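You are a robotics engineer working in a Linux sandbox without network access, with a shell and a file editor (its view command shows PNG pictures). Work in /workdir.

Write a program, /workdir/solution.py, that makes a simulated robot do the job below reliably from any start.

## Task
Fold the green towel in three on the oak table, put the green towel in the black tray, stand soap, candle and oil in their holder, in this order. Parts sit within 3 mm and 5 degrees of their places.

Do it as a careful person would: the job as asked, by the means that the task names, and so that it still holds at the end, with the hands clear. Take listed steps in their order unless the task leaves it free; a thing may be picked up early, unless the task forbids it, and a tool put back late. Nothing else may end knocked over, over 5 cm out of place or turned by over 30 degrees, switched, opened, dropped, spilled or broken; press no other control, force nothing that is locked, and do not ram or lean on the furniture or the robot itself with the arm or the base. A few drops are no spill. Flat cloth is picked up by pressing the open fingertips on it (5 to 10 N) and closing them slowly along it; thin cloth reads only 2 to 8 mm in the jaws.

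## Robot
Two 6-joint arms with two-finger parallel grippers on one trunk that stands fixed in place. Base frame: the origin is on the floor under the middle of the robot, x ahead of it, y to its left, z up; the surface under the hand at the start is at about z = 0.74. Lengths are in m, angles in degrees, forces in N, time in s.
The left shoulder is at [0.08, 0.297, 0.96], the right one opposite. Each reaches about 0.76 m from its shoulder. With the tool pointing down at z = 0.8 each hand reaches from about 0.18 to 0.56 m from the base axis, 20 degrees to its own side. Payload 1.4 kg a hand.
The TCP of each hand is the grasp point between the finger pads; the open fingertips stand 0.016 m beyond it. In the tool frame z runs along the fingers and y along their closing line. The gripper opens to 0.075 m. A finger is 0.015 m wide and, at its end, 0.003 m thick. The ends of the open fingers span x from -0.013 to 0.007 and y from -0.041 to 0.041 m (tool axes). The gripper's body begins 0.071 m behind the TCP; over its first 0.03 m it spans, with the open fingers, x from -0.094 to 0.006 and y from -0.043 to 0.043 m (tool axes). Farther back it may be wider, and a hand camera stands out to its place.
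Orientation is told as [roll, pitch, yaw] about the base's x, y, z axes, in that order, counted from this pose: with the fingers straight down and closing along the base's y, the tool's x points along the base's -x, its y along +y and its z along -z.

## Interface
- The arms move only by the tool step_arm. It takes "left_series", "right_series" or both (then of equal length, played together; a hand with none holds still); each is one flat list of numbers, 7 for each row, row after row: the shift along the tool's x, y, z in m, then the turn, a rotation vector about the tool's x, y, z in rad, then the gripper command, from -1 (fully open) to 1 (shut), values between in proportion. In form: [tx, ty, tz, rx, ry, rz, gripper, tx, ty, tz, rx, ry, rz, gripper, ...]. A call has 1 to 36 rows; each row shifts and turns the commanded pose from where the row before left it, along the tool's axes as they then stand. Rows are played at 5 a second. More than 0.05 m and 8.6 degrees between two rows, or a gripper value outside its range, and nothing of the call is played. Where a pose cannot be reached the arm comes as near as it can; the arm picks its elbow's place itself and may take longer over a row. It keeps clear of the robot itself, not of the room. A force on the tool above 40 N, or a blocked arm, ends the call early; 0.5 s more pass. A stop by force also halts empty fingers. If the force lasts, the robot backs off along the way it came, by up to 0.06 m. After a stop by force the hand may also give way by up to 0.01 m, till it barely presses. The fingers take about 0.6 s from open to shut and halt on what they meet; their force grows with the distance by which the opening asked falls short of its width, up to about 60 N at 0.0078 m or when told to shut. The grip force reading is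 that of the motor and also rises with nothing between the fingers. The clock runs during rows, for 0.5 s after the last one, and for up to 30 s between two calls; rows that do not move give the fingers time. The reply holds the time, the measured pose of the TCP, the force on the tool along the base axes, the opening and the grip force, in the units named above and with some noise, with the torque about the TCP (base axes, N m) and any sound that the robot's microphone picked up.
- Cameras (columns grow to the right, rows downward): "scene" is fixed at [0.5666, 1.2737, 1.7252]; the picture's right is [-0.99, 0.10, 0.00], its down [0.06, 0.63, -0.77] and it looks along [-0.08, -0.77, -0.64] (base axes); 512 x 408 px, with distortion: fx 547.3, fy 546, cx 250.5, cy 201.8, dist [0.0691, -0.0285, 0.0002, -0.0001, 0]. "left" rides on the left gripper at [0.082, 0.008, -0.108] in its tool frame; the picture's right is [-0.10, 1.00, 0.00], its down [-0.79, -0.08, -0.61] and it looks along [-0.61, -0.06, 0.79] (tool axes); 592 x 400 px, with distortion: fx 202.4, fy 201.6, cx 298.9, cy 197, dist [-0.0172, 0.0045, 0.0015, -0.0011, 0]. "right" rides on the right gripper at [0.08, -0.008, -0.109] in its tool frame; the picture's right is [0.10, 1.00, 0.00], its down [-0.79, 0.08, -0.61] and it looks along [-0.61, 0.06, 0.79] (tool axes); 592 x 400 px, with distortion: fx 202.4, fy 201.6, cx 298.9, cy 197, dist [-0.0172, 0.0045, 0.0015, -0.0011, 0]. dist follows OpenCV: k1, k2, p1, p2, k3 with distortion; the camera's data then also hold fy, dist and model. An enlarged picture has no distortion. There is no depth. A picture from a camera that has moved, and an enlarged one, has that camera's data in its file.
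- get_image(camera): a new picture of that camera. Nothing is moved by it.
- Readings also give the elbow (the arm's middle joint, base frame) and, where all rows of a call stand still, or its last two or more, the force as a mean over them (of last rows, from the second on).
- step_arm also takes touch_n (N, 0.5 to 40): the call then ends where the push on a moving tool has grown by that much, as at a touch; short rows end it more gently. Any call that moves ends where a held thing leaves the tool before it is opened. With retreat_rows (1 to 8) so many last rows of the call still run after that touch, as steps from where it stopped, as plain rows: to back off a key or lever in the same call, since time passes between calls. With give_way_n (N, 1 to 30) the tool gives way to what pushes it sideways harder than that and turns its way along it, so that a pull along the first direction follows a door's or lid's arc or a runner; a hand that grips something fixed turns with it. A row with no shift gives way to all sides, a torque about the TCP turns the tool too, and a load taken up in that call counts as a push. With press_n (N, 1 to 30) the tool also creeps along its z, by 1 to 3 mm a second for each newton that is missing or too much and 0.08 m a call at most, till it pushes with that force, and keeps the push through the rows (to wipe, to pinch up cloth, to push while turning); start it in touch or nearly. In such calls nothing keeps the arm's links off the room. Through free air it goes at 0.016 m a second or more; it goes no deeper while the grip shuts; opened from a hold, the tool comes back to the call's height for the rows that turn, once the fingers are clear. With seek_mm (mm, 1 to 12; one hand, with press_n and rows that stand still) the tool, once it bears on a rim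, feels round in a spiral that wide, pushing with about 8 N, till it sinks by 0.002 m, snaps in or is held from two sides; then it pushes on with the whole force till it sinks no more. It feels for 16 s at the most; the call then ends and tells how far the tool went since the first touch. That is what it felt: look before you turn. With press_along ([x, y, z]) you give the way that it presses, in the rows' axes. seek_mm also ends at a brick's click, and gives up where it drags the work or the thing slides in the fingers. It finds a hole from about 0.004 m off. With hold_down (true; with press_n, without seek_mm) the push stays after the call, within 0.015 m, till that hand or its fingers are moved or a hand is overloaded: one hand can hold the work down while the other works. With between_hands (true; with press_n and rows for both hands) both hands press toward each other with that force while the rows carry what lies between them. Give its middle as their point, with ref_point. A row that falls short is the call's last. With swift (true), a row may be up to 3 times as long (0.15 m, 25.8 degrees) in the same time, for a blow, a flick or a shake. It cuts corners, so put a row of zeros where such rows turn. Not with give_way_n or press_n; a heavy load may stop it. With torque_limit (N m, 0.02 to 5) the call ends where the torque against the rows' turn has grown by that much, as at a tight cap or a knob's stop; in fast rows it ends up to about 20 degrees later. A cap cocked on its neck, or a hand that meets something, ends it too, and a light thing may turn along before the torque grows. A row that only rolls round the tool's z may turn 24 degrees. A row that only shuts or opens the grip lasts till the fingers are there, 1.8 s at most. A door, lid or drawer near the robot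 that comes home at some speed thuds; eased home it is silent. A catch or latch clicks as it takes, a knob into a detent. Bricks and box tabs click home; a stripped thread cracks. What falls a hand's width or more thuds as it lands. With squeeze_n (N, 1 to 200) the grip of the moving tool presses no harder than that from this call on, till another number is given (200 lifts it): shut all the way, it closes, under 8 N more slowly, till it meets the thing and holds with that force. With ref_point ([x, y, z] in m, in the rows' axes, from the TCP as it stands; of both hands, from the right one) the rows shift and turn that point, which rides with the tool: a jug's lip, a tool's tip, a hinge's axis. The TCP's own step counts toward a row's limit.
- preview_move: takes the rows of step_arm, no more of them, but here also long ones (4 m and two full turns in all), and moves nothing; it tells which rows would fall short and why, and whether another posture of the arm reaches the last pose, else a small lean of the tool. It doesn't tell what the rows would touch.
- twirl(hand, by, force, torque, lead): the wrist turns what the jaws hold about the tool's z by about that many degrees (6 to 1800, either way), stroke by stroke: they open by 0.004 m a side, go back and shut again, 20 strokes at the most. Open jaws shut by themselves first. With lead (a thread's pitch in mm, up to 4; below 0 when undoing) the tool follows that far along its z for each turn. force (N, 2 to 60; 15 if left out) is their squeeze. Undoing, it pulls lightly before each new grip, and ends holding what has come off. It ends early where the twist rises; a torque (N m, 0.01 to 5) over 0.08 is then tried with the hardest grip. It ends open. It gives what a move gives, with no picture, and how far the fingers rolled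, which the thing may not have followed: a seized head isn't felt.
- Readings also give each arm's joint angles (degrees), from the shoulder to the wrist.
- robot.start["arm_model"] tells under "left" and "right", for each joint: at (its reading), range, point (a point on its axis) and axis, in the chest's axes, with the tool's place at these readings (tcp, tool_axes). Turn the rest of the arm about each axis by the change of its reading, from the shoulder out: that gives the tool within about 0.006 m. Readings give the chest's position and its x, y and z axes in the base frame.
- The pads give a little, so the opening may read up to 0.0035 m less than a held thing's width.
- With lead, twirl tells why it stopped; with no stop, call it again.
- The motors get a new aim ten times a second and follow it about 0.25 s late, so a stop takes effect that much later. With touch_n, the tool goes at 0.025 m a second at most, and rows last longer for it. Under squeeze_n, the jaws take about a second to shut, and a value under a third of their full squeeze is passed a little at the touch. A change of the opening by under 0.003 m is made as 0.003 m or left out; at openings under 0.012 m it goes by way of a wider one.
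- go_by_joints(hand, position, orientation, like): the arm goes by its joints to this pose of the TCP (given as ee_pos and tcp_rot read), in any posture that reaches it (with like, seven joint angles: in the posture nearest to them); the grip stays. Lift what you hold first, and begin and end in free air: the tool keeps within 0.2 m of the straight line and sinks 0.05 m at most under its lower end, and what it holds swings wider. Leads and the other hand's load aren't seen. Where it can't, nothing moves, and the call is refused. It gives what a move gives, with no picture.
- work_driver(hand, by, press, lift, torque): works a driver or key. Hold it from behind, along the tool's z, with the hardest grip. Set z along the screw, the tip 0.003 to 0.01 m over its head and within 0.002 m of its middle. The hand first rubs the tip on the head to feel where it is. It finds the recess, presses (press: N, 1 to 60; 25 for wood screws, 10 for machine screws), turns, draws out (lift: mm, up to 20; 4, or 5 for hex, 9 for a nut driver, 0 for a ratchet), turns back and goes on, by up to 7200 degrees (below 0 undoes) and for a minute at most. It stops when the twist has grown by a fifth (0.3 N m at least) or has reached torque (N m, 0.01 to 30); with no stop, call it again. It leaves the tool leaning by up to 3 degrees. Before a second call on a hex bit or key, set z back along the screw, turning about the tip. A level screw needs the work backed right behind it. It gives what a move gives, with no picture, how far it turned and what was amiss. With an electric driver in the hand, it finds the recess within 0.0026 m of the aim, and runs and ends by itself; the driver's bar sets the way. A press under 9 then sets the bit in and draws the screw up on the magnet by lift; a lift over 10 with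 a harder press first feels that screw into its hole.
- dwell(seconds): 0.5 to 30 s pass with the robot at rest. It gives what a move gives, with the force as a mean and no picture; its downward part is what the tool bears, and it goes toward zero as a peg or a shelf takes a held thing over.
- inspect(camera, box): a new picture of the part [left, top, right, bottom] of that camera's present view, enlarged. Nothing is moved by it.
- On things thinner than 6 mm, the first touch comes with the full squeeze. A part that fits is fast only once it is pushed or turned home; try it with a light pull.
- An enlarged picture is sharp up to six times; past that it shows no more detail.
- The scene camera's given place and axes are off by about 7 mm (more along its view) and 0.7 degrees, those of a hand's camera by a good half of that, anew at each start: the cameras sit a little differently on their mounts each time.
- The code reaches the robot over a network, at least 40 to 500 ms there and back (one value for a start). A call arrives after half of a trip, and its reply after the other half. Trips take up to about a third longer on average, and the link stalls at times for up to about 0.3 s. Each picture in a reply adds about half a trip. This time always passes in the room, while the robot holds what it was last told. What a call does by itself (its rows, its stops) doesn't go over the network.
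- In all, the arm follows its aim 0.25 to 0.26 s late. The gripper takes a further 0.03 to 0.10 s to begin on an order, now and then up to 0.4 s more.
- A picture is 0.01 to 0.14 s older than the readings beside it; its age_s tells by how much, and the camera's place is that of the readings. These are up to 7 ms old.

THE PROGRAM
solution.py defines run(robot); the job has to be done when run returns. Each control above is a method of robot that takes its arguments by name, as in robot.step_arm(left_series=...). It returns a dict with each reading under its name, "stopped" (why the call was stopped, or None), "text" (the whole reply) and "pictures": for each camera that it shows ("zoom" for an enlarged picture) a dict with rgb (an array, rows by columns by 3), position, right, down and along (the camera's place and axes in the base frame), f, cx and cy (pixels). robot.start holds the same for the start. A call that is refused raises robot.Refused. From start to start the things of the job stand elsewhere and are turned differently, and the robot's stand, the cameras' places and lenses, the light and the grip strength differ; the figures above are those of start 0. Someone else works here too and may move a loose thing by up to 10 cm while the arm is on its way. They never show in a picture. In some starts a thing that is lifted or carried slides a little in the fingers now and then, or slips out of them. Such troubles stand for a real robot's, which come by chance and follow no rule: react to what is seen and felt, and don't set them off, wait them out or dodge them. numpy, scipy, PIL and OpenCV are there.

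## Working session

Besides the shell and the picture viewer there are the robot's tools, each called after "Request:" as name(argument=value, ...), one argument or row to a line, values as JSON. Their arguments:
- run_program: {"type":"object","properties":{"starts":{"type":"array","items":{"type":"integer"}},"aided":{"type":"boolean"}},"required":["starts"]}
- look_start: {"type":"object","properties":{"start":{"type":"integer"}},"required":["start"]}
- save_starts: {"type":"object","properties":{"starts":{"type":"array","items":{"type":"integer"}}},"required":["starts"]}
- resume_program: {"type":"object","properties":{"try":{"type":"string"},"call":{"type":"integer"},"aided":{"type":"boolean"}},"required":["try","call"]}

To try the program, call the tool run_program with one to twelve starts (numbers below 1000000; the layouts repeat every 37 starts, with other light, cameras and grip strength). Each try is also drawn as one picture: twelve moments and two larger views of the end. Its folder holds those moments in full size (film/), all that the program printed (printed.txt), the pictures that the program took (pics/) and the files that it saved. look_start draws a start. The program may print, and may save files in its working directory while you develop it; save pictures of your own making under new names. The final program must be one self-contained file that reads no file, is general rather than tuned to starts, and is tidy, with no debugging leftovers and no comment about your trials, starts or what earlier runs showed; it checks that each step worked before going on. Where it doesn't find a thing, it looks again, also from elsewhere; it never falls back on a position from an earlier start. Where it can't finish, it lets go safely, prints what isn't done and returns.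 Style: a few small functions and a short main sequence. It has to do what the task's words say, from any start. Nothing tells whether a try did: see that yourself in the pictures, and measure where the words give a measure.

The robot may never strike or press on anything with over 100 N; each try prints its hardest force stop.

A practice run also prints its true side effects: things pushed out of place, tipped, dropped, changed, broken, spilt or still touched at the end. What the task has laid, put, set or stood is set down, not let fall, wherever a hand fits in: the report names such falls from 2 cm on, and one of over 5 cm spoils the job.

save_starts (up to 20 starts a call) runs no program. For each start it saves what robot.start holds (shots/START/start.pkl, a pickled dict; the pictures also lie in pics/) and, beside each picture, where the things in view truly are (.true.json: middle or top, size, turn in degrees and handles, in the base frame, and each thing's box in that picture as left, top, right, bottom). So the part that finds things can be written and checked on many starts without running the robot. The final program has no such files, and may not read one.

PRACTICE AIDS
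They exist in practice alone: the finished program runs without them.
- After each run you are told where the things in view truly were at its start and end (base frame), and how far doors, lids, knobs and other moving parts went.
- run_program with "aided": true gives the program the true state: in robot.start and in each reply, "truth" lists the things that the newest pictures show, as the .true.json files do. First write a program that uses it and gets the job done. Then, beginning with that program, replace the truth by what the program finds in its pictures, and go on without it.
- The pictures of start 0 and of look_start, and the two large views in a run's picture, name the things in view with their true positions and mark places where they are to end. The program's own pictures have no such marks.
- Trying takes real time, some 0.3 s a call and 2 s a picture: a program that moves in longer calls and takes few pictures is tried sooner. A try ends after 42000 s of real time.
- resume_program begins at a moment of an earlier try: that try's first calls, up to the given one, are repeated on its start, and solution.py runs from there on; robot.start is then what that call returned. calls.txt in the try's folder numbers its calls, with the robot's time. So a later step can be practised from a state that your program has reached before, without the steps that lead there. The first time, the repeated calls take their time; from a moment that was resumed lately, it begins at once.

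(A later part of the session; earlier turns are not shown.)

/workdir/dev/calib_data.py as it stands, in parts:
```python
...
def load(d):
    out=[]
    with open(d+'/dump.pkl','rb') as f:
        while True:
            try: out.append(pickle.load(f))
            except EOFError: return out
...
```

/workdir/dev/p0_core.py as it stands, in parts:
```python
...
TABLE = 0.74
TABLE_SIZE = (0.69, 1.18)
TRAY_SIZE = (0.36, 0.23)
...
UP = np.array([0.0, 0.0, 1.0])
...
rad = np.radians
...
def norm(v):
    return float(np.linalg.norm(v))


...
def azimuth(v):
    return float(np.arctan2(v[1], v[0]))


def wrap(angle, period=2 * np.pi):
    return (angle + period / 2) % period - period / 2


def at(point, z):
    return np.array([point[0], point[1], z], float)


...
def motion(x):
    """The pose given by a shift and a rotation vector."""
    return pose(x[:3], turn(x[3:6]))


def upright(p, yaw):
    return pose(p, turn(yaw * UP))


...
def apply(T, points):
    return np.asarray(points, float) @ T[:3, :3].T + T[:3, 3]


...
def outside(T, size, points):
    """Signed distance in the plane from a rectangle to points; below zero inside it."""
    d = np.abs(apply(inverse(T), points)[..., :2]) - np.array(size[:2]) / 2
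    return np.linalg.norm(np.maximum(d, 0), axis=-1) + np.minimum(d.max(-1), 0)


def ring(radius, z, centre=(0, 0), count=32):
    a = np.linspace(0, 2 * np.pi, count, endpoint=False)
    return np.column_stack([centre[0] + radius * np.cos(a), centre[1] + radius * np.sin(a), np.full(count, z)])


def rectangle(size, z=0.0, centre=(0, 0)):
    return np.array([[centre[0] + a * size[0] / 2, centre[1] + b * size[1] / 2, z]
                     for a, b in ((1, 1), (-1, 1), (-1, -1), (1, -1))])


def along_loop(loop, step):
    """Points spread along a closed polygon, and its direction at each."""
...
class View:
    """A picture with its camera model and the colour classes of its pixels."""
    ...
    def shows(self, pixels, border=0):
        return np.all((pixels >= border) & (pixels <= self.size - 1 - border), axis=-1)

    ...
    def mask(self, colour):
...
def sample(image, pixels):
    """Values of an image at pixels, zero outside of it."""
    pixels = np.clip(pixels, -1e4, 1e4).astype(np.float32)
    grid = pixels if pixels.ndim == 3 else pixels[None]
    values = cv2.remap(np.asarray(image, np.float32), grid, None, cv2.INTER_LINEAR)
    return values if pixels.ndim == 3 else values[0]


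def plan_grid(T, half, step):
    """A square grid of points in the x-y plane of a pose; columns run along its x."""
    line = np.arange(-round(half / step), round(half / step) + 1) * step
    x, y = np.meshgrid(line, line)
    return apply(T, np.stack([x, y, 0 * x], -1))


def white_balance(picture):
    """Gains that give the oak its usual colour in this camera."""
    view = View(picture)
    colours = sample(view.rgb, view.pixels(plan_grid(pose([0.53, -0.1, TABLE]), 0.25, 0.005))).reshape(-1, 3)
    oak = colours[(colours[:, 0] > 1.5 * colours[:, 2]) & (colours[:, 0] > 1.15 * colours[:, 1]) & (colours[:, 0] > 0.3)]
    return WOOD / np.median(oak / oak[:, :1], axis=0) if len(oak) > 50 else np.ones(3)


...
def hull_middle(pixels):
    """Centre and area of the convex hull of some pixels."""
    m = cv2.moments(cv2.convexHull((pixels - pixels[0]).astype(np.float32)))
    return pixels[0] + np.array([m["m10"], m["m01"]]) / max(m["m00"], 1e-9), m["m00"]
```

View /workdir/tmp/a.png

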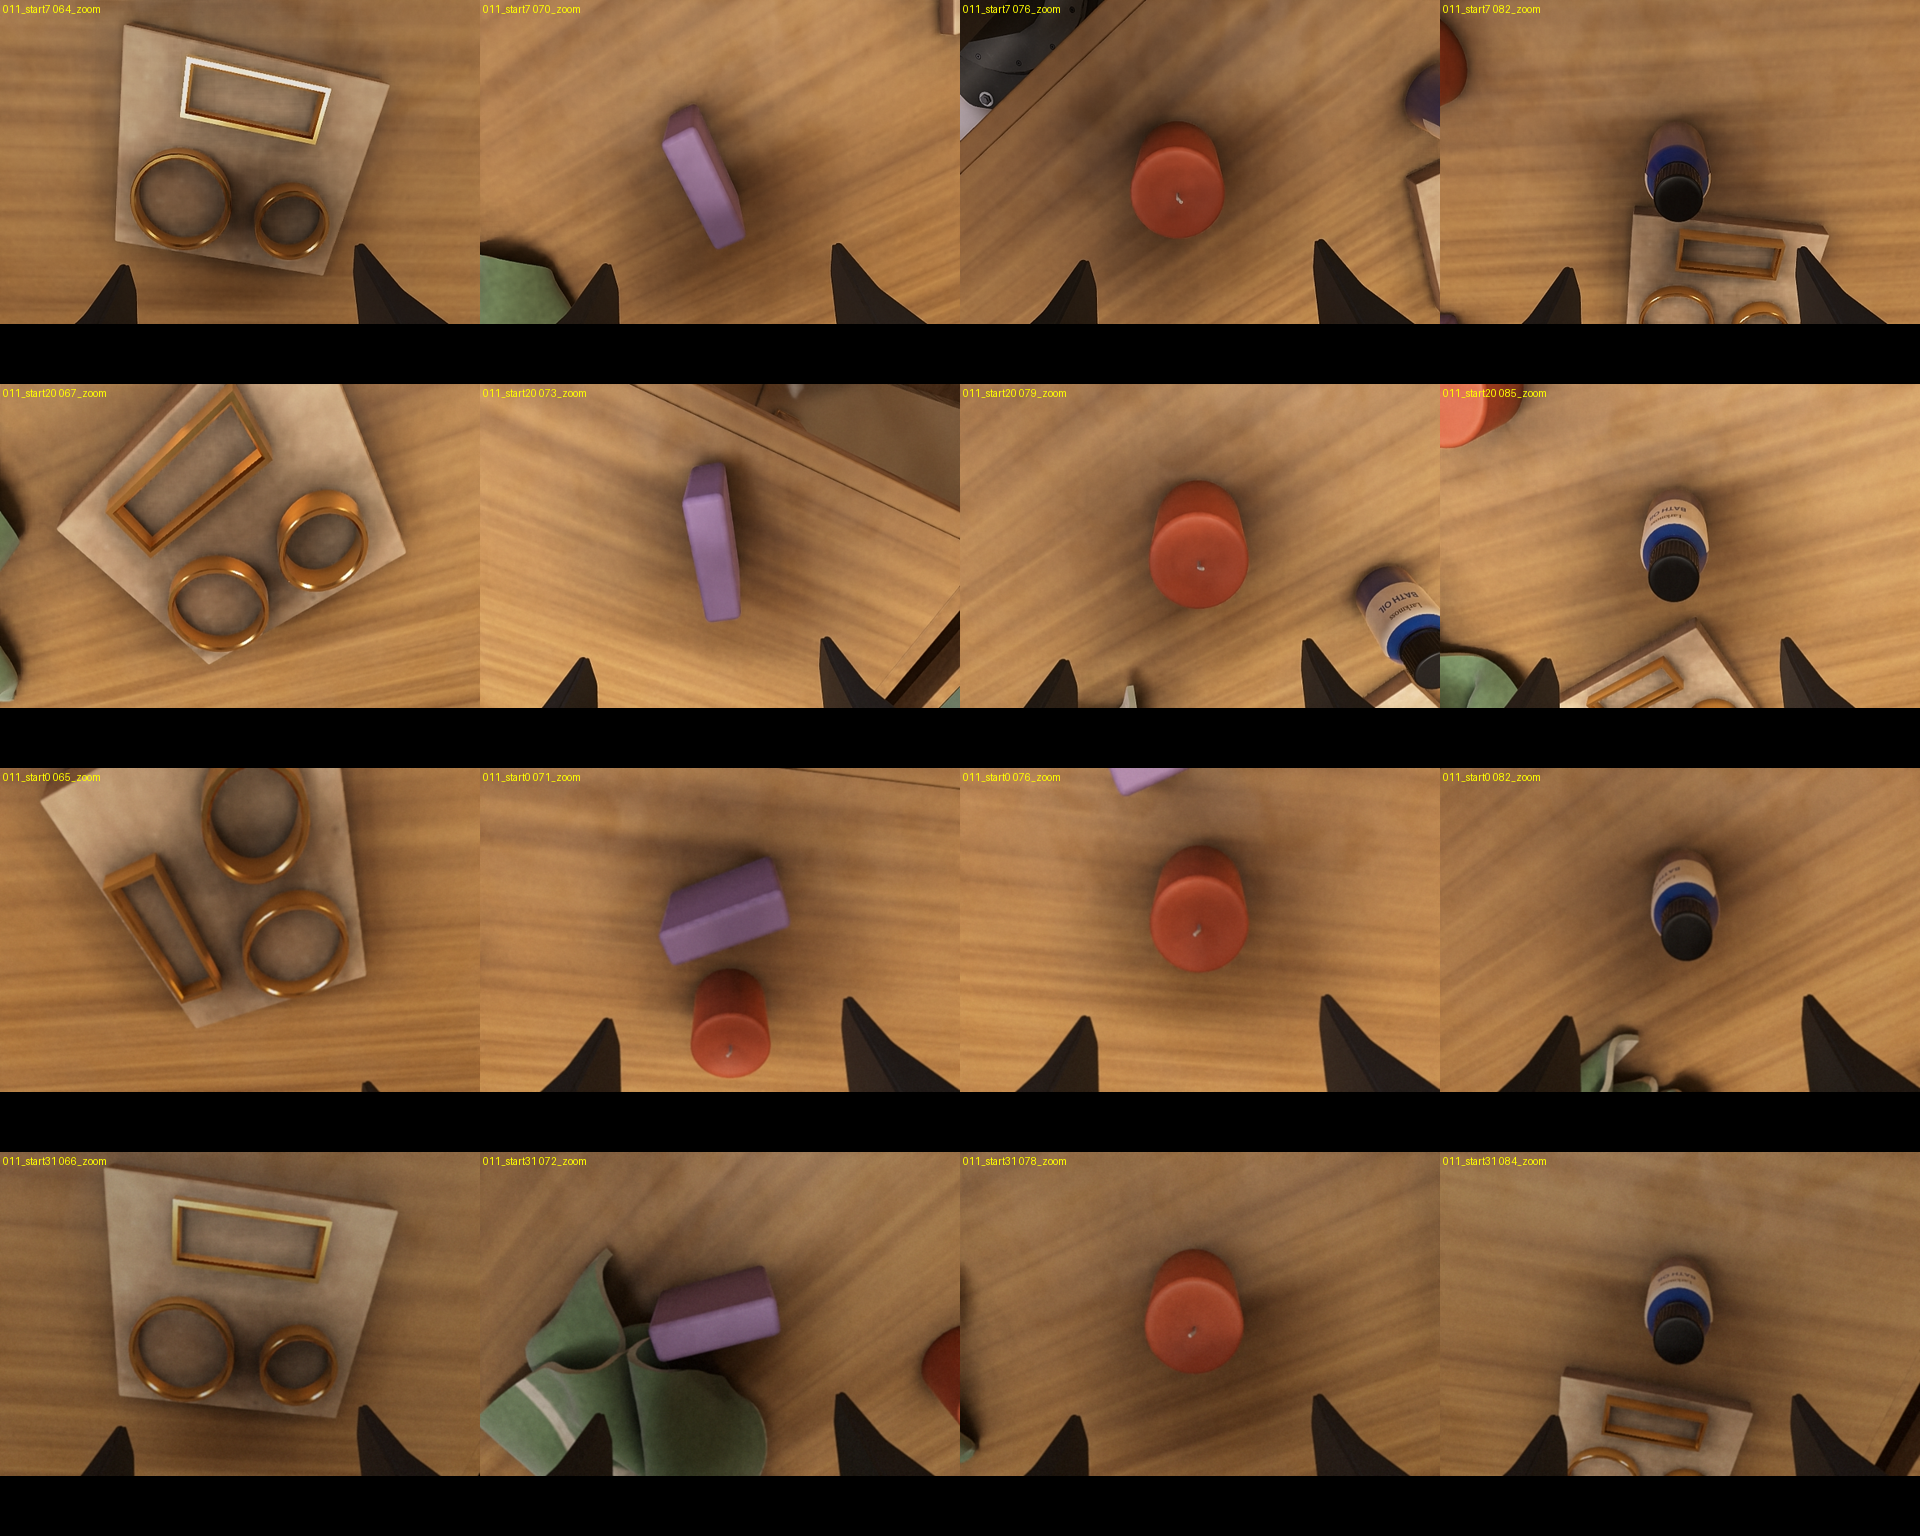

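```bash
cd /workdir && python - <<'E'
import json,collections,numpy as np
S=collections.defaultdict(set)
for i in range(37):
    d=json.load(open(f'shots/{i}/pics/000_scene.true.json'))['things']
    for t in d:
        if 'size' in t: S[t['name']].add(tuple(t['size']))
    T={t['name']:t for t in d}
    c=json.load(open(f'shots/{i}/pics/000_scene.json'))
    g=lambda n:(np.round(T[n].get('centre',T[n].get('top'))[:2],2).tolist(),T[n].get('yaw')) if n in T else None
    print(i,g('oak table'),g('black tray'),g('stone holder'),g('guest soap'),g('votive candle')[0],g('bath oil')[0],g('green towel')[0],np.round(c['position'],2))
print(S)
E
```

```text
0 ([0.58, -0.03], 90.0) ([0.51, -0.3], -101.0) ([0.61, 0.34], -162.0) ([0.3, 0.35], -65.0) [0.37, 0.36] [0.35, 0.17] [0.53, 0.03] [0.57 1.27 1.73]
1 ([0.54, -0.08], 90.0) ([0.42, -0.36], -96.0) ([0.59, 0.3], -123.0) ([0.44, 0.41], -66.0) [0.32, 0.11] [0.35, 0.38] [0.49, -0.12] [0.56 0.79 1.71]
2 ([0.48, -0.23], 90.0) None ([0.5, 0.22], 19.0) ([0.36, 0.31], 167.0) [0.22, 0.02] [0.31, 0.05] [0.45, -0.26] [ 0.03 -1.16  1.57]
3 ([0.58, -0.03], 90.0) None ([0.61, 0.22], 162.0) ([0.36, 0.47], -100.0) [0.47, 0.42] [0.33, 0.18] [0.5, 0.01] [0.21 0.9  1.57]
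4 ([0.48, -0.23], 90.0) ([0.39, -0.51], -76.0) ([0.61, 0.08], 145.0) ([0.4, 0.3], -114.0) [0.36, 0.04] [0.23, 0.2] [0.45, -0.23] [0.49 0.56 1.85]
5 ([0.48, -0.33], 90.0) None ([0.62, -0.02], 7.0) ([0.26, 0.16], -63.0) [0.42, 0.03] [0.25, 0.03] [0.4, -0.4] [0.59 0.43 1.92]
6 None None ([0.42, 0.23], 162.0) ([0.45, 0.43], 35.0) [0.47, 0.35] [0.5, 0.12] [0.6, -0.08] [0.47 0.89 1.65]
7 ([0.54, -0.08], 90.0) ([0.41, -0.38], -78.0) ([0.42, 0.32], 80.0) ([0.46, 0.11], 178.0) [0.26, 0.16] [0.32, 0.3] [0.5, -0.1] [0.7  0.82 2.15]
8 ([0.53, -0.15], 45.0) ([0.21, -0.35], -117.0) ([0.77, 0.25], 135.0) ([0.64, 0.25], 148.0) [0.51, 0.11] [0.45, 0.19] [0.51, -0.1] [1.24 0.56 1.52]
9 None None ([0.74, 0.38], -12.0) ([0.54, 0.25], 114.0) [0.37, 0.22] [0.51, 0.15] [0.59, -0.07] [0.35 0.66 1.84]
10 ([0.54, -0.08], 90.0) None ([0.52, 0.13], 88.0) ([0.56, 0.3], -6.0) [0.38, 0.42] [0.28, 0.32] [0.4, -0.11] [0.67 0.73 1.75]
11 ([0.48, -0.13], 90.0) ([0.46, -0.47], -81.0) ([0.56, 0.3], -90.0) ([0.31, 0.15], 59.0) [0.43, 0.2] [0.39, 0.06] [0.38, -0.14] [ 0.48 -1.14  1.47]
12 ([0.54, -0.08], 90.0) None ([0.48, 0.33], -138.0) ([0.29, 0.34], 80.0) [0.33, 0.24] [0.35, 0.35] [0.52, -0.05] [ 0.77 -1.1   2.02]
13 ([0.54, -0.08], 90.0) None ([0.44, 0.42], 68.0) ([0.46, 0.26], 58.0) [0.41, 0.12] [0.29, 0.16] [0.47, -0.1] [0.58 0.81 1.68]
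14 ([0.54, -0.38], 90.0) None ([0.4, 0.05], 89.0) ([0.36, -0.16], -73.0) [0.47, -0.17] [0.22, -0.05] [0.45, -0.46] [0.65 0.48 1.72]
15 ([0.58, -0.03], 90.0) None ([0.48, 0.24], -175.0) ([0.31, 0.44], 80.0) [0.43, 0.36] [0.52, 0.36] [0.49, 0.02] [0.6  0.76 1.8 ]
16 None None ([0.62, 0.27], 11.0) ([0.25, 0.45], -29.0) [0.43, 0.46] [0.28, 0.34] [0.4, -0.01] [0.67 0.72 1.8 ]
17 ([0.58, -0.13], 90.0) None ([0.49, 0.37], -29.0) ([0.59, 0.13], -51.0) [0.35, 0.42] [0.38, 0.17] [0.51, -0.19] [0.76 0.78 1.64]
18 ([0.54, -0.33], 90.0) ([0.48, -0.64], -107.0) ([0.59, -0.02], 128.0) ([0.36, 0.14], 18.0) [0.32, -0.03] [0.37, 0.05] [0.4, -0.35] [ 0.74 -1.17  1.72]
19 ([0.54, 0.02], 90.0) None ([0.5, 0.36], 26.0) ([0.31, 0.49], 32.0) [0.4, 0.53] [0.3, 0.28] [0.54, 0.02] [0.77 0.64 1.89]
20 ([0.58, -0.03], 90.0) ([0.48, -0.35], -103.0) ([0.59, 0.18], 109.0) ([0.28, 0.41], -149.0) [0.36, 0.15] [0.45, 0.23] [0.54, -0.01] [ 0.68 -1.01  1.55]
21 None ([0.5, -0.23], -103.0) ([0.59, 0.54], 175.0) ([0.37, 0.33], 121.0) [0.46, 0.56] [0.32, 0.6] [0.5, 0.19] [0.56 1.21 2.06]
22 ([0.58, -0.23], 90.0) ([0.54, -0.5], -101.0) ([0.58, 0.24], -51.0) ([0.32, 0.18], 5.0) [0.38, 0.12] [0.49, 0.08] [0.53, -0.27] [0.53 0.79 1.5 ]
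23 ([0.48, -0.33], 90.0) ([0.42, -0.67], -106.0) ([0.51, -0.05], -3.0) ([0.32, 0.04], 68.0) [0.26, -0.18] [0.33, -0.05] [0.46, -0.38] [0.34 1.38 1.84]
24 ([0.48, 0.07], 90.0) ([0.35, -0.34], -95.0) ([0.45, 0.55], 66.0) ([0.37, 0.38], -162.0) [0.29, 0.52] [0.2, 0.48] [0.46, 0.05] [0.48 1.03 2.12]
25 ([0.58, -0.23], 90.0) ([0.46, -0.55], -106.0) ([0.65, 0.08], -125.0) ([0.32, 0.17], -110.0) [0.46, 0.07] [0.46, 0.28] [0.56, -0.23] [0.79 0.44 1.85]
26 ([0.48, -0.03], 90.0) None ([0.53, 0.46], 40.0) ([0.3, 0.26], 95.0) [0.46, 0.27] [0.39, 0.32] [0.48, -0.02] [0.45 0.98 2.08]
27 ([0.54, -0.18], 90.0) ([0.43, -0.54], -103.0) ([0.57, 0.14], 157.0) ([0.3, 0.08], 9.0) [0.41, 0.2] [0.52, 0.27] [0.54, -0.2] [0.74 0.64 1.76]
28 None ([0.5, -0.44], -100.0) ([0.47, 0.23], 43.0) ([0.28, 0.4], -136.0) [0.39, 0.37] [0.31, 0.28] [0.51, -0.08] [0.69 0.63 1.83]
29 ([0.48, 0.17], 90.0) ([0.38, -0.19], -68.0) ([0.33, 0.42], -9.0) ([0.41, 0.64], -24.0) [0.48, 0.53] [0.52, 0.64] [0.43, 0.17] [0.5  1.2  1.51]
30 ([0.54, -0.08], 90.0) None ([0.61, 0.17], -73.0) ([0.32, 0.2], -63.0) [0.31, 0.36] [0.52, 0.34] [0.49, -0.03] [0.52 0.63 1.86]
31 ([0.48, -0.03], 90.0) ([0.47, -0.3], -93.0) ([0.51, 0.39], 87.0) ([0.36, 0.1], 63.0) [0.49, 0.19] [0.39, 0.4] [0.41, 0.0] [ 0.56 -0.7   1.88]
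32 ([0.58, -0.03], 90.0) None ([0.74, 0.38], -46.0) ([0.54, 0.19], 180.0) [0.34, 0.38] [0.35, 0.3] [0.47, 0.02] [ 0.64 -0.73  1.87]
33 ([0.58, -0.13], 90.0) ([0.49, -0.41], -82.0) ([0.68, 0.25], -51.0) ([0.47, 0.19], 133.0) [0.32, 0.36] [0.47, 0.09] [0.56, -0.19] [0.48 1.08 1.88]
34 ([0.58, -0.28], 90.0) None ([0.51, 0.02], 0.0) ([0.35, 0.04], -14.0) [0.41, 0.15] [0.4, -0.03] [0.5, -0.23] [0.65 0.79 1.57]
35 ([0.54, -0.08], 90.0) None ([0.6, 0.22], 120.0) ([0.42, 0.34], 156.0) [0.3, 0.42] [0.45, 0.08] [0.52, -0.13] [0.7  0.89 1.56]
36 ([0.54, 0.02], 90.0) ([0.51, -0.35], -85.0) ([0.55, 0.2], 82.0) ([0.39, 0.33], 94.0) [0.45, 0.4] [0.63, 0.38] [0.54, 0.0] [0.5  1.35 1.69]
defaultdict(<class 'set'>, {'oak table': {(1.18, 0.69)}, 'guest tray': {(0.22, 0.35)}, 'stone holder': {(0.128, 0.109, 0.03)}, 'guest soap': {(0.06, 0.018, 0.06)}, 'votive candle': {(0.046, 0.046, 0.055)}, 'bath oil': {(0.033, 0.033, 0.084)}, 'black tray': {(0.23, 0.36, 0.022)}, 'black pebble': {(0.076, 0.043, 0.017)}, 'red pebble': {(0.103, 0.05, 0.018)}, 'candle cup': {(0.047, 0.047, 0.013)}, 'grey pebble': {(0.12, 0.053, 0.018)}, 'white pebble': {(0.09, 0.047, 0.017)}, 'tea light': {(0.038, 0.038, 0.016)}, 'yellow pebble': {(0.063, 0.04, 0.016)}})
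```

```bash
cd /workdir && cat > dev/p2_things.py <<'E'


# ---------------------------------------------------------------- rigid things

class Thing:
    """A rigid thing: the corners of its convex shape, and the pose of the middle of its foot."""

    def __init__(self, name, shape, size):
        self.name, self.shape, self.size = name, np.vstack(shape), size
        self.T = None

    @property
    def middle(self):
        return apply(self.T, self.size[2] / 2 * UP)

    def outline(self, view, T=None):
        """The corners of the shape that form its outline in a view."""
        pixels = view.pixels(apply(self.T if T is None else T, self.shape)).astype(np.float32)
        return self.shape[cv2.convexHull(pixels, returnPoints=False)[:, 0]]

    def blot(self, view, T=None):
        """Centre and area of its outline in a view."""
        return hull_middle(view.pixels(apply(self.T if T is None else T, self.shape)))

    def cover(self, view, grow=0.0):
        """The pixels that it covers in a view, with a border given in metres."""
        image = np.zeros(view.size[::-1], np.uint8)
        loop = np.clip(view.pixels(apply(self.T, self.outline(view))), -1e4, 1e4).round().astype(np.int32)
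        cv2.fillConvexPoly(image, loop, 1)
        if grow:
            cv2.polylines(image, [loop], True, 1, int(np.clip(2 * grow * view.scale(self.middle), 1, 200)))
        return image > 0


def box(size, edge):
    inner = np.array(size[:2]) - 2 * edge
    return [rectangle(inner, 0), rectangle(inner, size[2])] + [
        rectangle(inner + grown, z) for z in (edge, size[2] - edge) for grown in ((2 * edge, 0), (0, 2 * edge))]


def new_things():
    return {thing.name: thing for thing in (
        Thing("table", [rectangle(TABLE_SIZE)], TABLE_SIZE + (0.0,)),
        Thing("tray", box(TRAY_SIZE + (0.022,), 0.006), TRAY_SIZE + (0.022,)),
        Thing("holder", [rectangle(HOLDER_SIZE, PLATE)], HOLDER_SIZE + (0.03,)),
        Thing("soap", box((0.06, 0.018, 0.06), 0.0015), (0.06, 0.018, 0.06)),
        Thing("candle", [ring(0.023, 0), ring(0.023, 0.047), ring(0.021, 0.049)], (0.046, 0.046, 0.049)),
        Thing("oil", [ring(0.0165, 0), ring(0.0165, 0.057), ring(0.0105, 0.084)], (0.033, 0.033, 0.084)))}


HOLDER_SIZE, PLATE = (0.128, 0.109), 0.012


def contrast(view, name):
    """An image in which the named thing is brighter than what lies round it."""
    r, g, b = np.moveaxis(cv2.GaussianBlur(view.rgb, (0, 0), 0.6) + 0.02, -1, 0)
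    return {"table": lambda: r - b, "tray": lambda: b - r, "holder": lambda: b, "soap": lambda: 2 * (b - g),
            "candle": lambda: 2 * (0.72 * r - g), "oil": lambda: 2 * (b - 0.42 * r) / (r + b) - 0.4 * r}[name]()


def edge_matches(thing, view, image, reach):
    """Points on a thing's outline, and for each the nearby edge of the picture: pixel, normal and strength."""
    points, ways = along_loop(thing.outline(view), max(thing.size) / 25)
    pixels = view.pixels(apply(thing.T, points))
    ahead = view.pixels(apply(thing.T, points + 1e-3 * ways)) - pixels
    normals = np.column_stack([ahead[:, 1], -ahead[:, 0]]) / (np.linalg.norm(ahead, axis=1, keepdims=True) + 1e-9)
    span = max(reach * view.scale(thing.middle), 2.0)
    offsets = np.arange(-span - 1, span + 1.01, 0.5)
    lines = pixels[:, None] + offsets[:, None] * normals[:, None]
    values = sample(image, lines)
    drop = np.nan_to_num(values[:, :-4] - values[:, 4:]) * view.shows(lines, 1).all(1)[:, None]
    best = np.argmax(drop * (1 - 0.5 * (offsets[2:-2] / span) ** 2), axis=1)
    peak = np.maximum(drop, 0) ** 2 * (np.abs(np.arange(drop.shape[1]) - best[:, None]) <= 3)
    found = pixels + normals * ((peak @ offsets[2:-2]) / (peak.sum(1) + 1e-12))[:, None]
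    return points, found, normals, np.clip(drop[np.arange(len(best)), best] / 0.06, 0, 1)


def refine(thing, views, reaches, leeway=(0.05, 0.05, 0, 0, 0, 0.5)):
    """Fit a thing's pose to the edges in some views; returns the share of its outline that matches."""
    images = [np.where(view.hidden, np.nan, contrast(view, thing.name)) for view in views]
    scales = [view.scale(thing.middle) for view in views]
    start, x = thing.T, np.zeros(6)
    for reach in reaches:
        matches = [edge_matches(thing, view, image, reach) for view, image in zip(views, images)]
        strength = np.concatenate([match[3] for match in matches])

        def gaps(x):
            T = start @ motion(x * leeway)
            return np.concatenate([((view.pixels(apply(T, points)) - found) * normals).sum(1) / max(reach * scale / 4, 0.5)
                                   for view, scale, (points, found, normals, _) in zip(views, scales, matches)])

        x = optimize.least_squares(lambda x: np.r_[gaps(x) * strength, x], x, loss="cauchy", max_nfev=12).x
        thing.T = start @ motion(x * leeway)
    return float(np.mean((np.abs(gaps(x)) < 2) * strength))


def best_rectangle(view, signal, size, z, yaws, step, allowed=None):
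    """Pose and score of the rectangle that is fullest of a signal, and emptiest of it round about."""
    best = (-np.inf, None)
    for yaw in yaws:
        grid = plan_grid(upright([0.5, -0.1, z], yaw), 0.9, step)
        pixels = view.pixels(grid)
        values, seen = sample(signal, pixels), view.shows(pixels).astype(np.float32)
        inner, outer = [[cv2.boxFilter(image, -1, tuple(2 * round((side / 2 + band) / step) + 1 for side in size),
                                       normalize=False, borderType=cv2.BORDER_CONSTANT) for image in (values, seen)]
                        for band in (0, 3 * step)]
        score = (inner[0] - 0.3 * inner[1]) * step ** 2 / np.prod(size) - 0.5 * (outer[0] - inner[0]) / (outer[1] - inner[1] + 1)
        if allowed is not None:
            score[~allowed(grid)] = -np.inf
        cell = np.unravel_index(np.argmax(score), score.shape)
        best = max(best, (score[cell], upright(at(grid[cell], TABLE), yaw)), key=lambda entry: entry[0])
    return best
E
cat > dev/t2.py <<'E'
exec(open('/workdir/dev/p0_core.py').read()+open('/workdir/dev/p2_things.py').read())
import pickle,json,glob,time
from PIL import Image
np.set_printoptions(precision=3,suppress=True,linewidth=200)
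View.hidden=False
ims=[]
for i in range(37):
    d=pickle.load(open(f'/workdir/shots/{i}/start.pkl','rb'));p=d['pictures']['scene']
    tr={t['name']:t for t in json.load(open(f'/workdir/shots/{i}/pics/000_scene.true.json'))['things']}
    v=View(p,white_balance(p));th=new_things();t0=time.time()
    tb=th['table'];sig=v.mask('wood')*np.clip(v.rgb[...,0]/0.55,0,1)
    s,tb.T=best_rectangle(v,sig,TABLE_SIZE,TABLE,rad(np.arange(-60,61,5)),0.01)
    c0=tb.T[:2,3].copy()
    q=refine(tb,[v],(0.05,0.03,0.015,0.008))
    print(i,'%.2f %.2f'%(s,q),c0,tb.T[:2,3],np.degrees(azimuth(tb.T[:3,0])).round(1),tr.get('oak table',{}).get('top'),'%.1fs'%(time.time()-t0))
    im=(np.clip(v.rgb,0,1)*255).astype(np.uint8).copy()
    cv2.polylines(im,[v.pixels(apply(tb.T,along_loop(tb.shape,0.05)[0])).round().astype(np.int32)],True,(0,255,255),1)
    ims.append(cv2.resize(im,(320,255),interpolation=cv2.INTER_AREA))
Image.fromarray(np.vstack([np.hstack(ims[k:k+6]) for k in range(0,36,6)])).save('/workdir/tmp/a.png')
E
python dev/t2.py
```

```text
0 0.37 0.52 [0.58 0.  ] [0.578 0.004] -0.6 [0.585, -0.03, 0.74] 0.1s
1 0.26 0.31 [ 0.55 -0.08] [ 0.534 -0.064] -2.0 [0.535, -0.08, 0.74] 0.1s
2 0.39 0.30 [ 0.49 -0.24] [ 0.51  -0.239] -3.1 [0.485, -0.23, 0.74] 0.1s
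3 0.27 0.61 [ 0.59 -0.03] [ 0.574 -0.026] -0.0 [0.585, -0.03, 0.74] 0.1s
4 0.26 0.14 [ 0.548 -0.242] [ 0.564 -0.243] 13.3 [0.485, -0.23, 0.74] 0.1s
5 0.30 0.27 [ 0.6  -0.34] [ 0.609 -0.332] 1.2 [0.485, -0.33, 0.74] 0.1s
6 0.31 0.48 [ 0.63 -0.04] [ 0.622 -0.039] -0.7 None 0.1s
7 0.26 0.48 [ 0.591 -0.112] [ 0.571 -0.081] 0.2 [0.535, -0.08, 0.74] 0.1s
8 0.32 0.59 [ 0.535 -0.149] [ 0.538 -0.15 ] -45.6 [0.534, -0.152, 0.74] 0.1s
9 0.31 0.25 [ 0.71 -0.08] [ 0.683 -0.071] 0.6 None 0.1s
10 0.29 0.22 [ 0.6   -0.099] [ 0.567 -0.083] -2.8 [0.535, -0.08, 0.74] 0.1s
11 0.41 0.75 [ 0.49 -0.13] [ 0.486 -0.138] 0.5 [0.485, -0.13, 0.74] 0.1s
12 0.34 0.55 [ 0.55 -0.09] [ 0.55 -0.1 ] 0.1 [0.535, -0.08, 0.74] 0.1s
13 0.31 0.42 [ 0.53 -0.1 ] [ 0.527 -0.076] -0.7 [0.535, -0.08, 0.74] 0.1s
14 0.27 0.09 [ 0.632 -0.211] [ 0.637 -0.201] 38.6 [0.535, -0.38, 0.74] 0.1s
15 0.35 0.59 [ 0.59 -0.02] [ 0.586 -0.017] -0.1 [0.585, -0.03, 0.74] 0.1s
16 0.29 0.56 [ 0.51 -0.05] [ 0.504 -0.049] -0.5 None 0.1s
17 0.26 0.79 [ 0.59 -0.12] [ 0.601 -0.117] -0.3 [0.585, -0.13, 0.74] 0.1s
18 0.35 0.64 [ 0.55 -0.34] [ 0.54  -0.349] 0.9 [0.535, -0.33, 0.74] 0.1s
19 0.29 0.10 [0.514 0.194] [0.522 0.218] 10.1 [0.535, 0.02, 0.74] 0.1s
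20 0.38 0.72 [ 0.59 -0.03] [ 0.59  -0.038] -0.2 [0.585, -0.03, 0.74] 0.1s
21 0.35 0.50 [0.61 0.16] [0.601 0.179] 0.1 None 0.1s
22 0.26 0.39 [ 0.6  -0.23] [ 0.599 -0.225] -0.0 [0.585, -0.23, 0.74] 0.1s
23 0.34 0.71 [ 0.49 -0.34] [ 0.483 -0.336] 0.2 [0.485, -0.33, 0.74] 0.1s
24 0.36 0.63 [0.49 0.08] [0.482 0.086] -0.2 [0.485, 0.07, 0.74] 0.1s
25 0.22 0.12 [ 0.673 -0.229] [ 0.677 -0.23 ] 38.5 [0.585, -0.23, 0.74] 0.1s
26 0.31 0.60 [0.5  0.03] [0.494 0.033] -0.8 [0.485, -0.03, 0.74] 0.1s
27 0.26 0.14 [ 0.62 -0.17] [ 0.608 -0.144] 3.9 [0.535, -0.18, 0.74] 0.1s
28 0.27 0.55 [ 0.56 -0.08] [ 0.544 -0.071] 0.5 None 0.1s
29 0.34 0.57 [0.49 0.15] [0.491 0.177] 0.2 [0.485, 0.17, 0.74] 0.1s
30 0.31 0.49 [ 0.59 -0.1 ] [ 0.543 -0.093] -0.2 [0.535, -0.08, 0.74] 0.1s
31 0.34 0.67 [ 0.49 -0.03] [ 0.48  -0.031] 0.3 [0.485, -0.03, 0.74] 0.1s
32 0.31 0.53 [ 0.6  -0.03] [ 0.595 -0.042] 0.2 [0.585, -0.03, 0.74] 0.1s
33 0.36 0.59 [ 0.59 -0.11] [ 0.583 -0.104] 0.2 [0.585, -0.13, 0.74] 0.1s
34 0.20 0.54 [ 0.62 -0.33] [ 0.617 -0.322] 0.3 [0.585, -0.28, 0.74] 0.1s
35 0.22 0.43 [ 0.55 -0.09] [ 0.545 -0.069] -0.1 [0.535, -0.08, 0.74] 0.1s
36 0.38 0.61 [0.59 0.02] [0.58  0.025] 0.5 [0.535, 0.02, 0.74] 0.1s
```

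View /workdir/tmp/a.png

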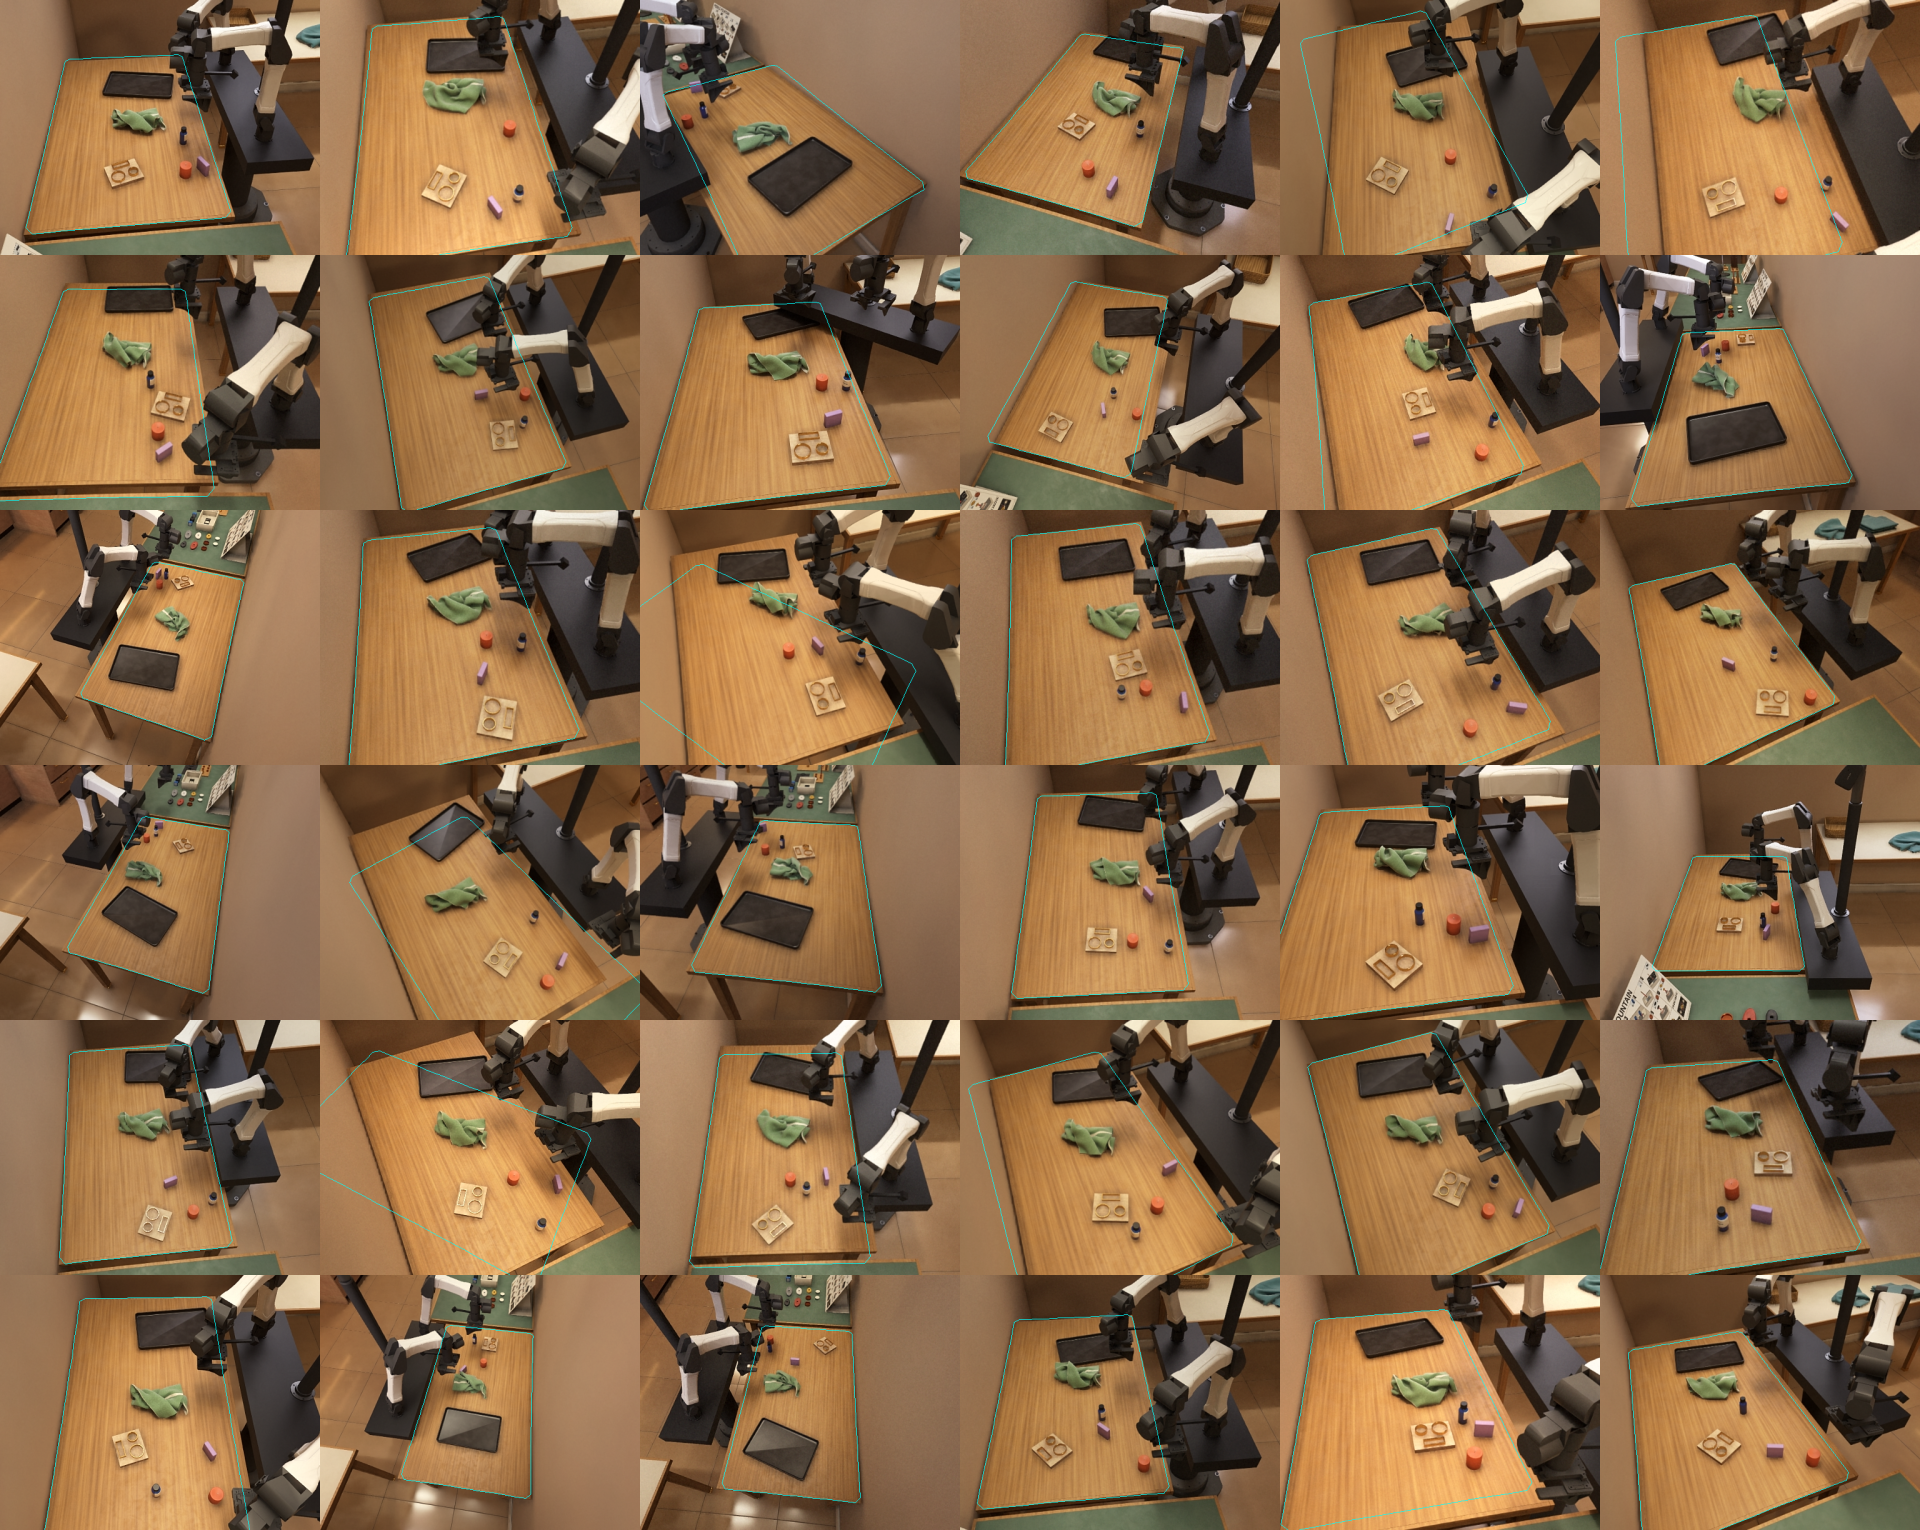

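```bash
cd /workdir && python - <<'E'
s=open('dev/p2_things.py').read()
i=s.index('def best_rectangle')
s=s[:i]+'''def best_rectangle(view, thing, filling, yaws, step, allowed=None):
    """Score and pose of the rectangle with the clearest edges, among those that a mask fills well."""
    image, best = contrast(view, thing.name), (-np.inf, None)
    a, b = (round(side / 2 / step) for side in thing.size[:2])
    for yaw in yaws:
        grid = plan_grid(upright([0.5, -0.1, TABLE + thing.shape[:, 2].max()], yaw), 0.8 + a * step, step)
        pixels = view.pixels(grid)
        values = np.where(view.shows(pixels), sample(image, pixels), np.nan)
        score = cv2.blur(sample(filling, pixels), (2 * a + 1, 2 * b + 1))
        for axis, half, length in ((1, a, (1, 2 * b + 1)), (0, b, (2 * a + 1, 1))):
            rise = np.nan_to_num(np.roll(values, -1, axis) - np.roll(values, 1, axis))
            rise = cv2.blur(np.clip(rise / 0.12, -1, 1), length)
            score += (np.roll(rise, half, axis) - np.roll(rise, -half, axis)) / 4
        if allowed is not None:
            score[~allowed(grid)] = -np.inf
        cell = np.unravel_index(np.argmax(score), score.shape)
        best = max(best, (score[cell], upright(at(grid[cell], TABLE), yaw)), key=lambda entry: entry[0])
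    return best
'''
open('dev/p2_things.py','w').write(s)
E
cat > dev/t2.py <<'E'
exec(open('/workdir/dev/p0_core.py').read()+open('/workdir/dev/p2_things.py').read())
import pickle,json,glob,time
from PIL import Image
np.set_printoptions(precision=3,suppress=True,linewidth=200)
View.hidden=False
ims=[]
for i in range(37):
    d=pickle.load(open(f'/workdir/shots/{i}/start.pkl','rb'));p=d['pictures']['scene']
    tr={t['name']:t for t in json.load(open(f'/workdir/shots/{i}/pics/000_scene.true.json'))['things']}
    v=View(p,white_balance(p));th=new_things();t0=time.time()
    tb=th['table']
    s,tb.T=best_rectangle(v,tb,v.mask('wood')*0.5,rad(np.arange(-60,61,2)),0.012)
    q=refine(tb,[v],(0.03,0.015,0.008))
    on=lambda g:outside(tb.T,TABLE_SIZE,g)<-0.04
    ty=th['tray'];s2,ty.T=best_rectangle(v,ty,v.mask('black'),rad(np.arange(-90,90,5)),0.01,on)
    q2=refine(ty,[v],(0.02,0.01,0.005))
    h=th['holder'];s3,h.T=best_rectangle(v,h,v.mask('stone')*.5,rad(np.arange(-90,90,6)),0.005,lambda g:on(g)&(outside(ty.T,TRAY_SIZE,g)>0.04))
    q3=refine(h,[v],(0.01,0.005,0.003))
    def err(t,n,k='centre',off=0):
        return '%s %5.1f'%(((t.T[:2,3]-tr[n][k][:2])*1000).round(),wrap(np.degrees(azimuth(t.T[:3,0]))-tr[n]['yaw']+off,180)) if n in tr else None
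    print(i,'%.2f %.2f'%(s,q),err(tb,'oak table','top',90),'| %.2f %.2f'%(s2,q2),err(ty,'guest tray','top',90),'| %.2f %.2f'%(s3,q3),err(h,'stone holder'),'%.1fs'%(time.time()-t0))
E
python dev/t2.py
```

```text
0 1.10 0.51 [-7. 34.]  -0.6 | 1.84 0.77 [-5. 48.]   0.4 | 0.97 0.85 [-7. 23.]  -0.4 1.6s
1 0.95 0.31 [-2. 16.]  -2.0 | 1.76 0.75 [-5. 12.]  -1.6 | 1.14 0.99 [3. 7.]  -0.9 1.7s
2 1.01 0.59 [ -1. -14.]   0.2 | 1.84 0.91 [-3. -6.]   0.1 | 0.49 0.38 [ -75. -414.] -38.4 1.7s
3 1.10 0.62 [-11.   4.]  -0.0 | 1.44 0.45 [ 4. -9.]  -1.4 | 0.92 0.79 [  1. -10.]   0.2 1.7s
4 0.96 0.48 [18.  3.]  -0.5 | 1.73 0.82 [ 7. 10.]  -0.2 | 1.11 0.99 [10.  4.]   0.2 1.7s
5 0.90 0.48 [ 1. -4.]   0.2 | 1.65 0.76 [-6.  2.]   0.4 | 1.08 1.00 [-8.  6.]   0.4 1.7s
6 0.98 0.49 None | 1.86 0.96 [-25. -12.]  -1.4 | 0.92 0.85 [-18. -10.]  -0.3 1.6s
7 0.99 0.48 [36. -1.]   0.2 | 1.70 0.61 [ 28. -19.]   0.4 | 0.99 0.98 [ 24. -13.]   0.4 1.6s
8 1.10 0.57 [4. 2.]  -0.6 | 1.60 0.68 [-9.  7.]  -0.9 | 0.98 0.86 [-9. -2.]  -0.4 1.6s
9 1.04 0.50 None | 1.66 0.81 [-4. -2.]   0.9 | 1.05 1.00 [-8. -1.]   1.0 1.6s
10 0.81 0.41 [13.  4.]  -0.1 | 1.79 0.95 [ 4. -3.]  -0.4 | 0.96 0.96 [ 3. -7.]   0.3 1.6s
11 1.26 0.74 [ 2. -8.]   0.5 | 1.82 0.95 [ 1. -2.]   1.1 | 0.87 0.84 [-7. -4.]   1.1 1.7s
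12 1.25 0.55 [ 15. -20.]   0.1 | 1.83 0.98 [  5. -10.]   0.5 | 0.71 0.77 [  7. -10.]   0.1 1.7s
13 0.87 0.47 [ -8. -22.]  -0.7 | 1.77 0.82 [-22. -10.]  -1.1 | 1.23 1.00 [-11.  -6.]  -0.9 1.7s
14 0.94 0.51 [  2. -11.]  -0.8 | 1.88 0.99 [-13.   1.]  -0.3 | 1.02 0.98 [-7.  7.]  -0.6 1.7s
15 1.11 0.59 [ 1. 13.]  -0.1 | 1.81 0.94 [-4. 13.]   0.3 | 0.91 0.87 [-6.  3.]   0.6 1.7s
16 0.91 0.56 None | 1.84 0.76 [ 4. -9.]  -0.6 | 1.27 1.00 [ 9. -7.]  -0.3 1.7s
17 1.31 0.81 [16. 13.]  -0.3 | 1.81 0.87 [ 9. 17.]  -0.5 | 0.98 0.95 [15.  3.]   0.3 1.6s
18 1.17 0.64 [  5. -19.]   0.9 | 1.81 0.95 [  1. -11.]   1.4 | 0.78 0.85 [ -8. -10.]   0.8 1.6s
19 1.09 0.51 [13. 14.]  -0.1 | 1.80 0.90 [ 9. 16.]  -0.0 | 1.14 0.99 [6. 8.]  -0.4 1.6s
20 1.30 0.72 [ 5. -8.]  -0.1 | 1.81 0.92 [0. 1.]  -0.3 | 0.91 0.91 [ 2. -4.]  -0.7 1.6s
21 0.97 0.50 None | 1.75 0.86 [ 9. -4.]   0.7 | 1.07 0.87 [ 4. -4.]  -0.1 1.7s
22 0.86 0.40 [14.  5.]  -0.0 | 1.85 0.82 [  2. -19.]   0.7 | 1.04 0.92 [ 2. -9.]   0.1 1.7s
23 1.07 0.71 [-2. -6.]   0.2 | 1.64 0.71 [ -5. -31.]   1.1 | 0.90 0.82 [-11. -21.]   0.5 1.7s
24 1.16 0.63 [-3. 16.]  -0.2 | 1.69 0.76 [-11.   6.]   0.7 | 1.38 0.92 [-8.  5.]  -0.5 1.7s
25 1.17 0.40 [13.  4.]   0.0 | 1.63 0.83 [ 6. -1.]  -0.2 | 1.29 1.00 [ 4. -5.]   0.3 1.6s
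26 1.00 0.63 [ 8. 21.]  -0.8 | 1.64 0.70 [-5. -0.]  -1.1 | 1.32 1.00 [1. 7.]  -0.6 1.7s
27 0.94 0.60 [12. 39.]  -0.1 | 1.59 0.62 [10. 37.]  -0.1 | 0.89 0.83 [ 9. 11.]   0.7 1.6s
28 1.02 0.55 None | 1.66 0.79 [ 7. 11.]   0.8 | 0.99 0.99 [1. 0.]   0.6 1.6s
29 0.98 0.63 [  6. -31.]   0.2 | 1.86 0.76 [ -3. -17.]   0.5 | 1.00 0.85 [-4. -9.]  -0.2 1.6s
30 0.88 0.49 [  8. -13.]  -0.2 | 1.63 0.54 [-4. -7.]  -0.1 | 1.22 1.00 [-3. -1.]  -0.2 1.7s
31 1.23 0.67 [-5. -1.]   0.3 | 1.78 0.95 [-9.  6.]   0.7 | 0.77 0.81 [-12.   6.]   0.4 1.7s
32 1.10 0.53 [ 10. -12.]   0.2 | 1.81 1.00 [ 2. -1.]   0.3 | 0.81 0.78 [-1.  3.]  -0.1 1.7s
33 1.20 0.59 [-2. 26.]   0.2 | 1.55 0.60 [-3. 33.]   1.3 | 1.02 0.96 [-7. 16.]   1.5 1.6s
34 1.02 0.54 [ 32. -42.]   0.3 | 1.84 0.52 [ 16. -18.]  -0.5 | 0.92 0.75 [10. -6.]  -0.5 1.7s
35 1.05 0.49 [ 10. -21.]  -0.1 | 1.90 1.00 [-1. -8.]   0.4 | 0.91 0.77 [-2. -5.]   0.1 1.7s
36 1.15 0.61 [45.  5.]   0.5 | 1.88 0.90 [42.  6.]  -0.7 | 1.03 0.91 [35. -5.]   0.8 1.6s
```

```bash
cd /workdir && python - <<'E'
from PIL import Image
import glob,numpy as np
fs=['runs/011_start0/pics/064_left.png','runs/011_start0/pics/090_right.png']+sorted(glob.glob('runs/00[89]_start0/pics/*[lr][ei][fg]*.png'))[3:9:3]
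print(fs)
W=Image.new('RGB',(592*2*3//2,400*2*3//2))
for k,f in enumerate(fs[:4]):
    a=np.asarray(Image.open(f).convert('RGB'))/255.
    W.paste(Image.fromarray((a**0.6*255).astype(np.uint8)).resize((888,600)),(888*(k%2),600*(k//2)))
W.save('tmp/a.png')
E
```

```text
['runs/011_start0/pics/064_left.png', 'runs/011_start0/pics/090_right.png', 'runs/008_start0/pics/008_right.png', 'runs/009_start0/pics/028_left.png']
```

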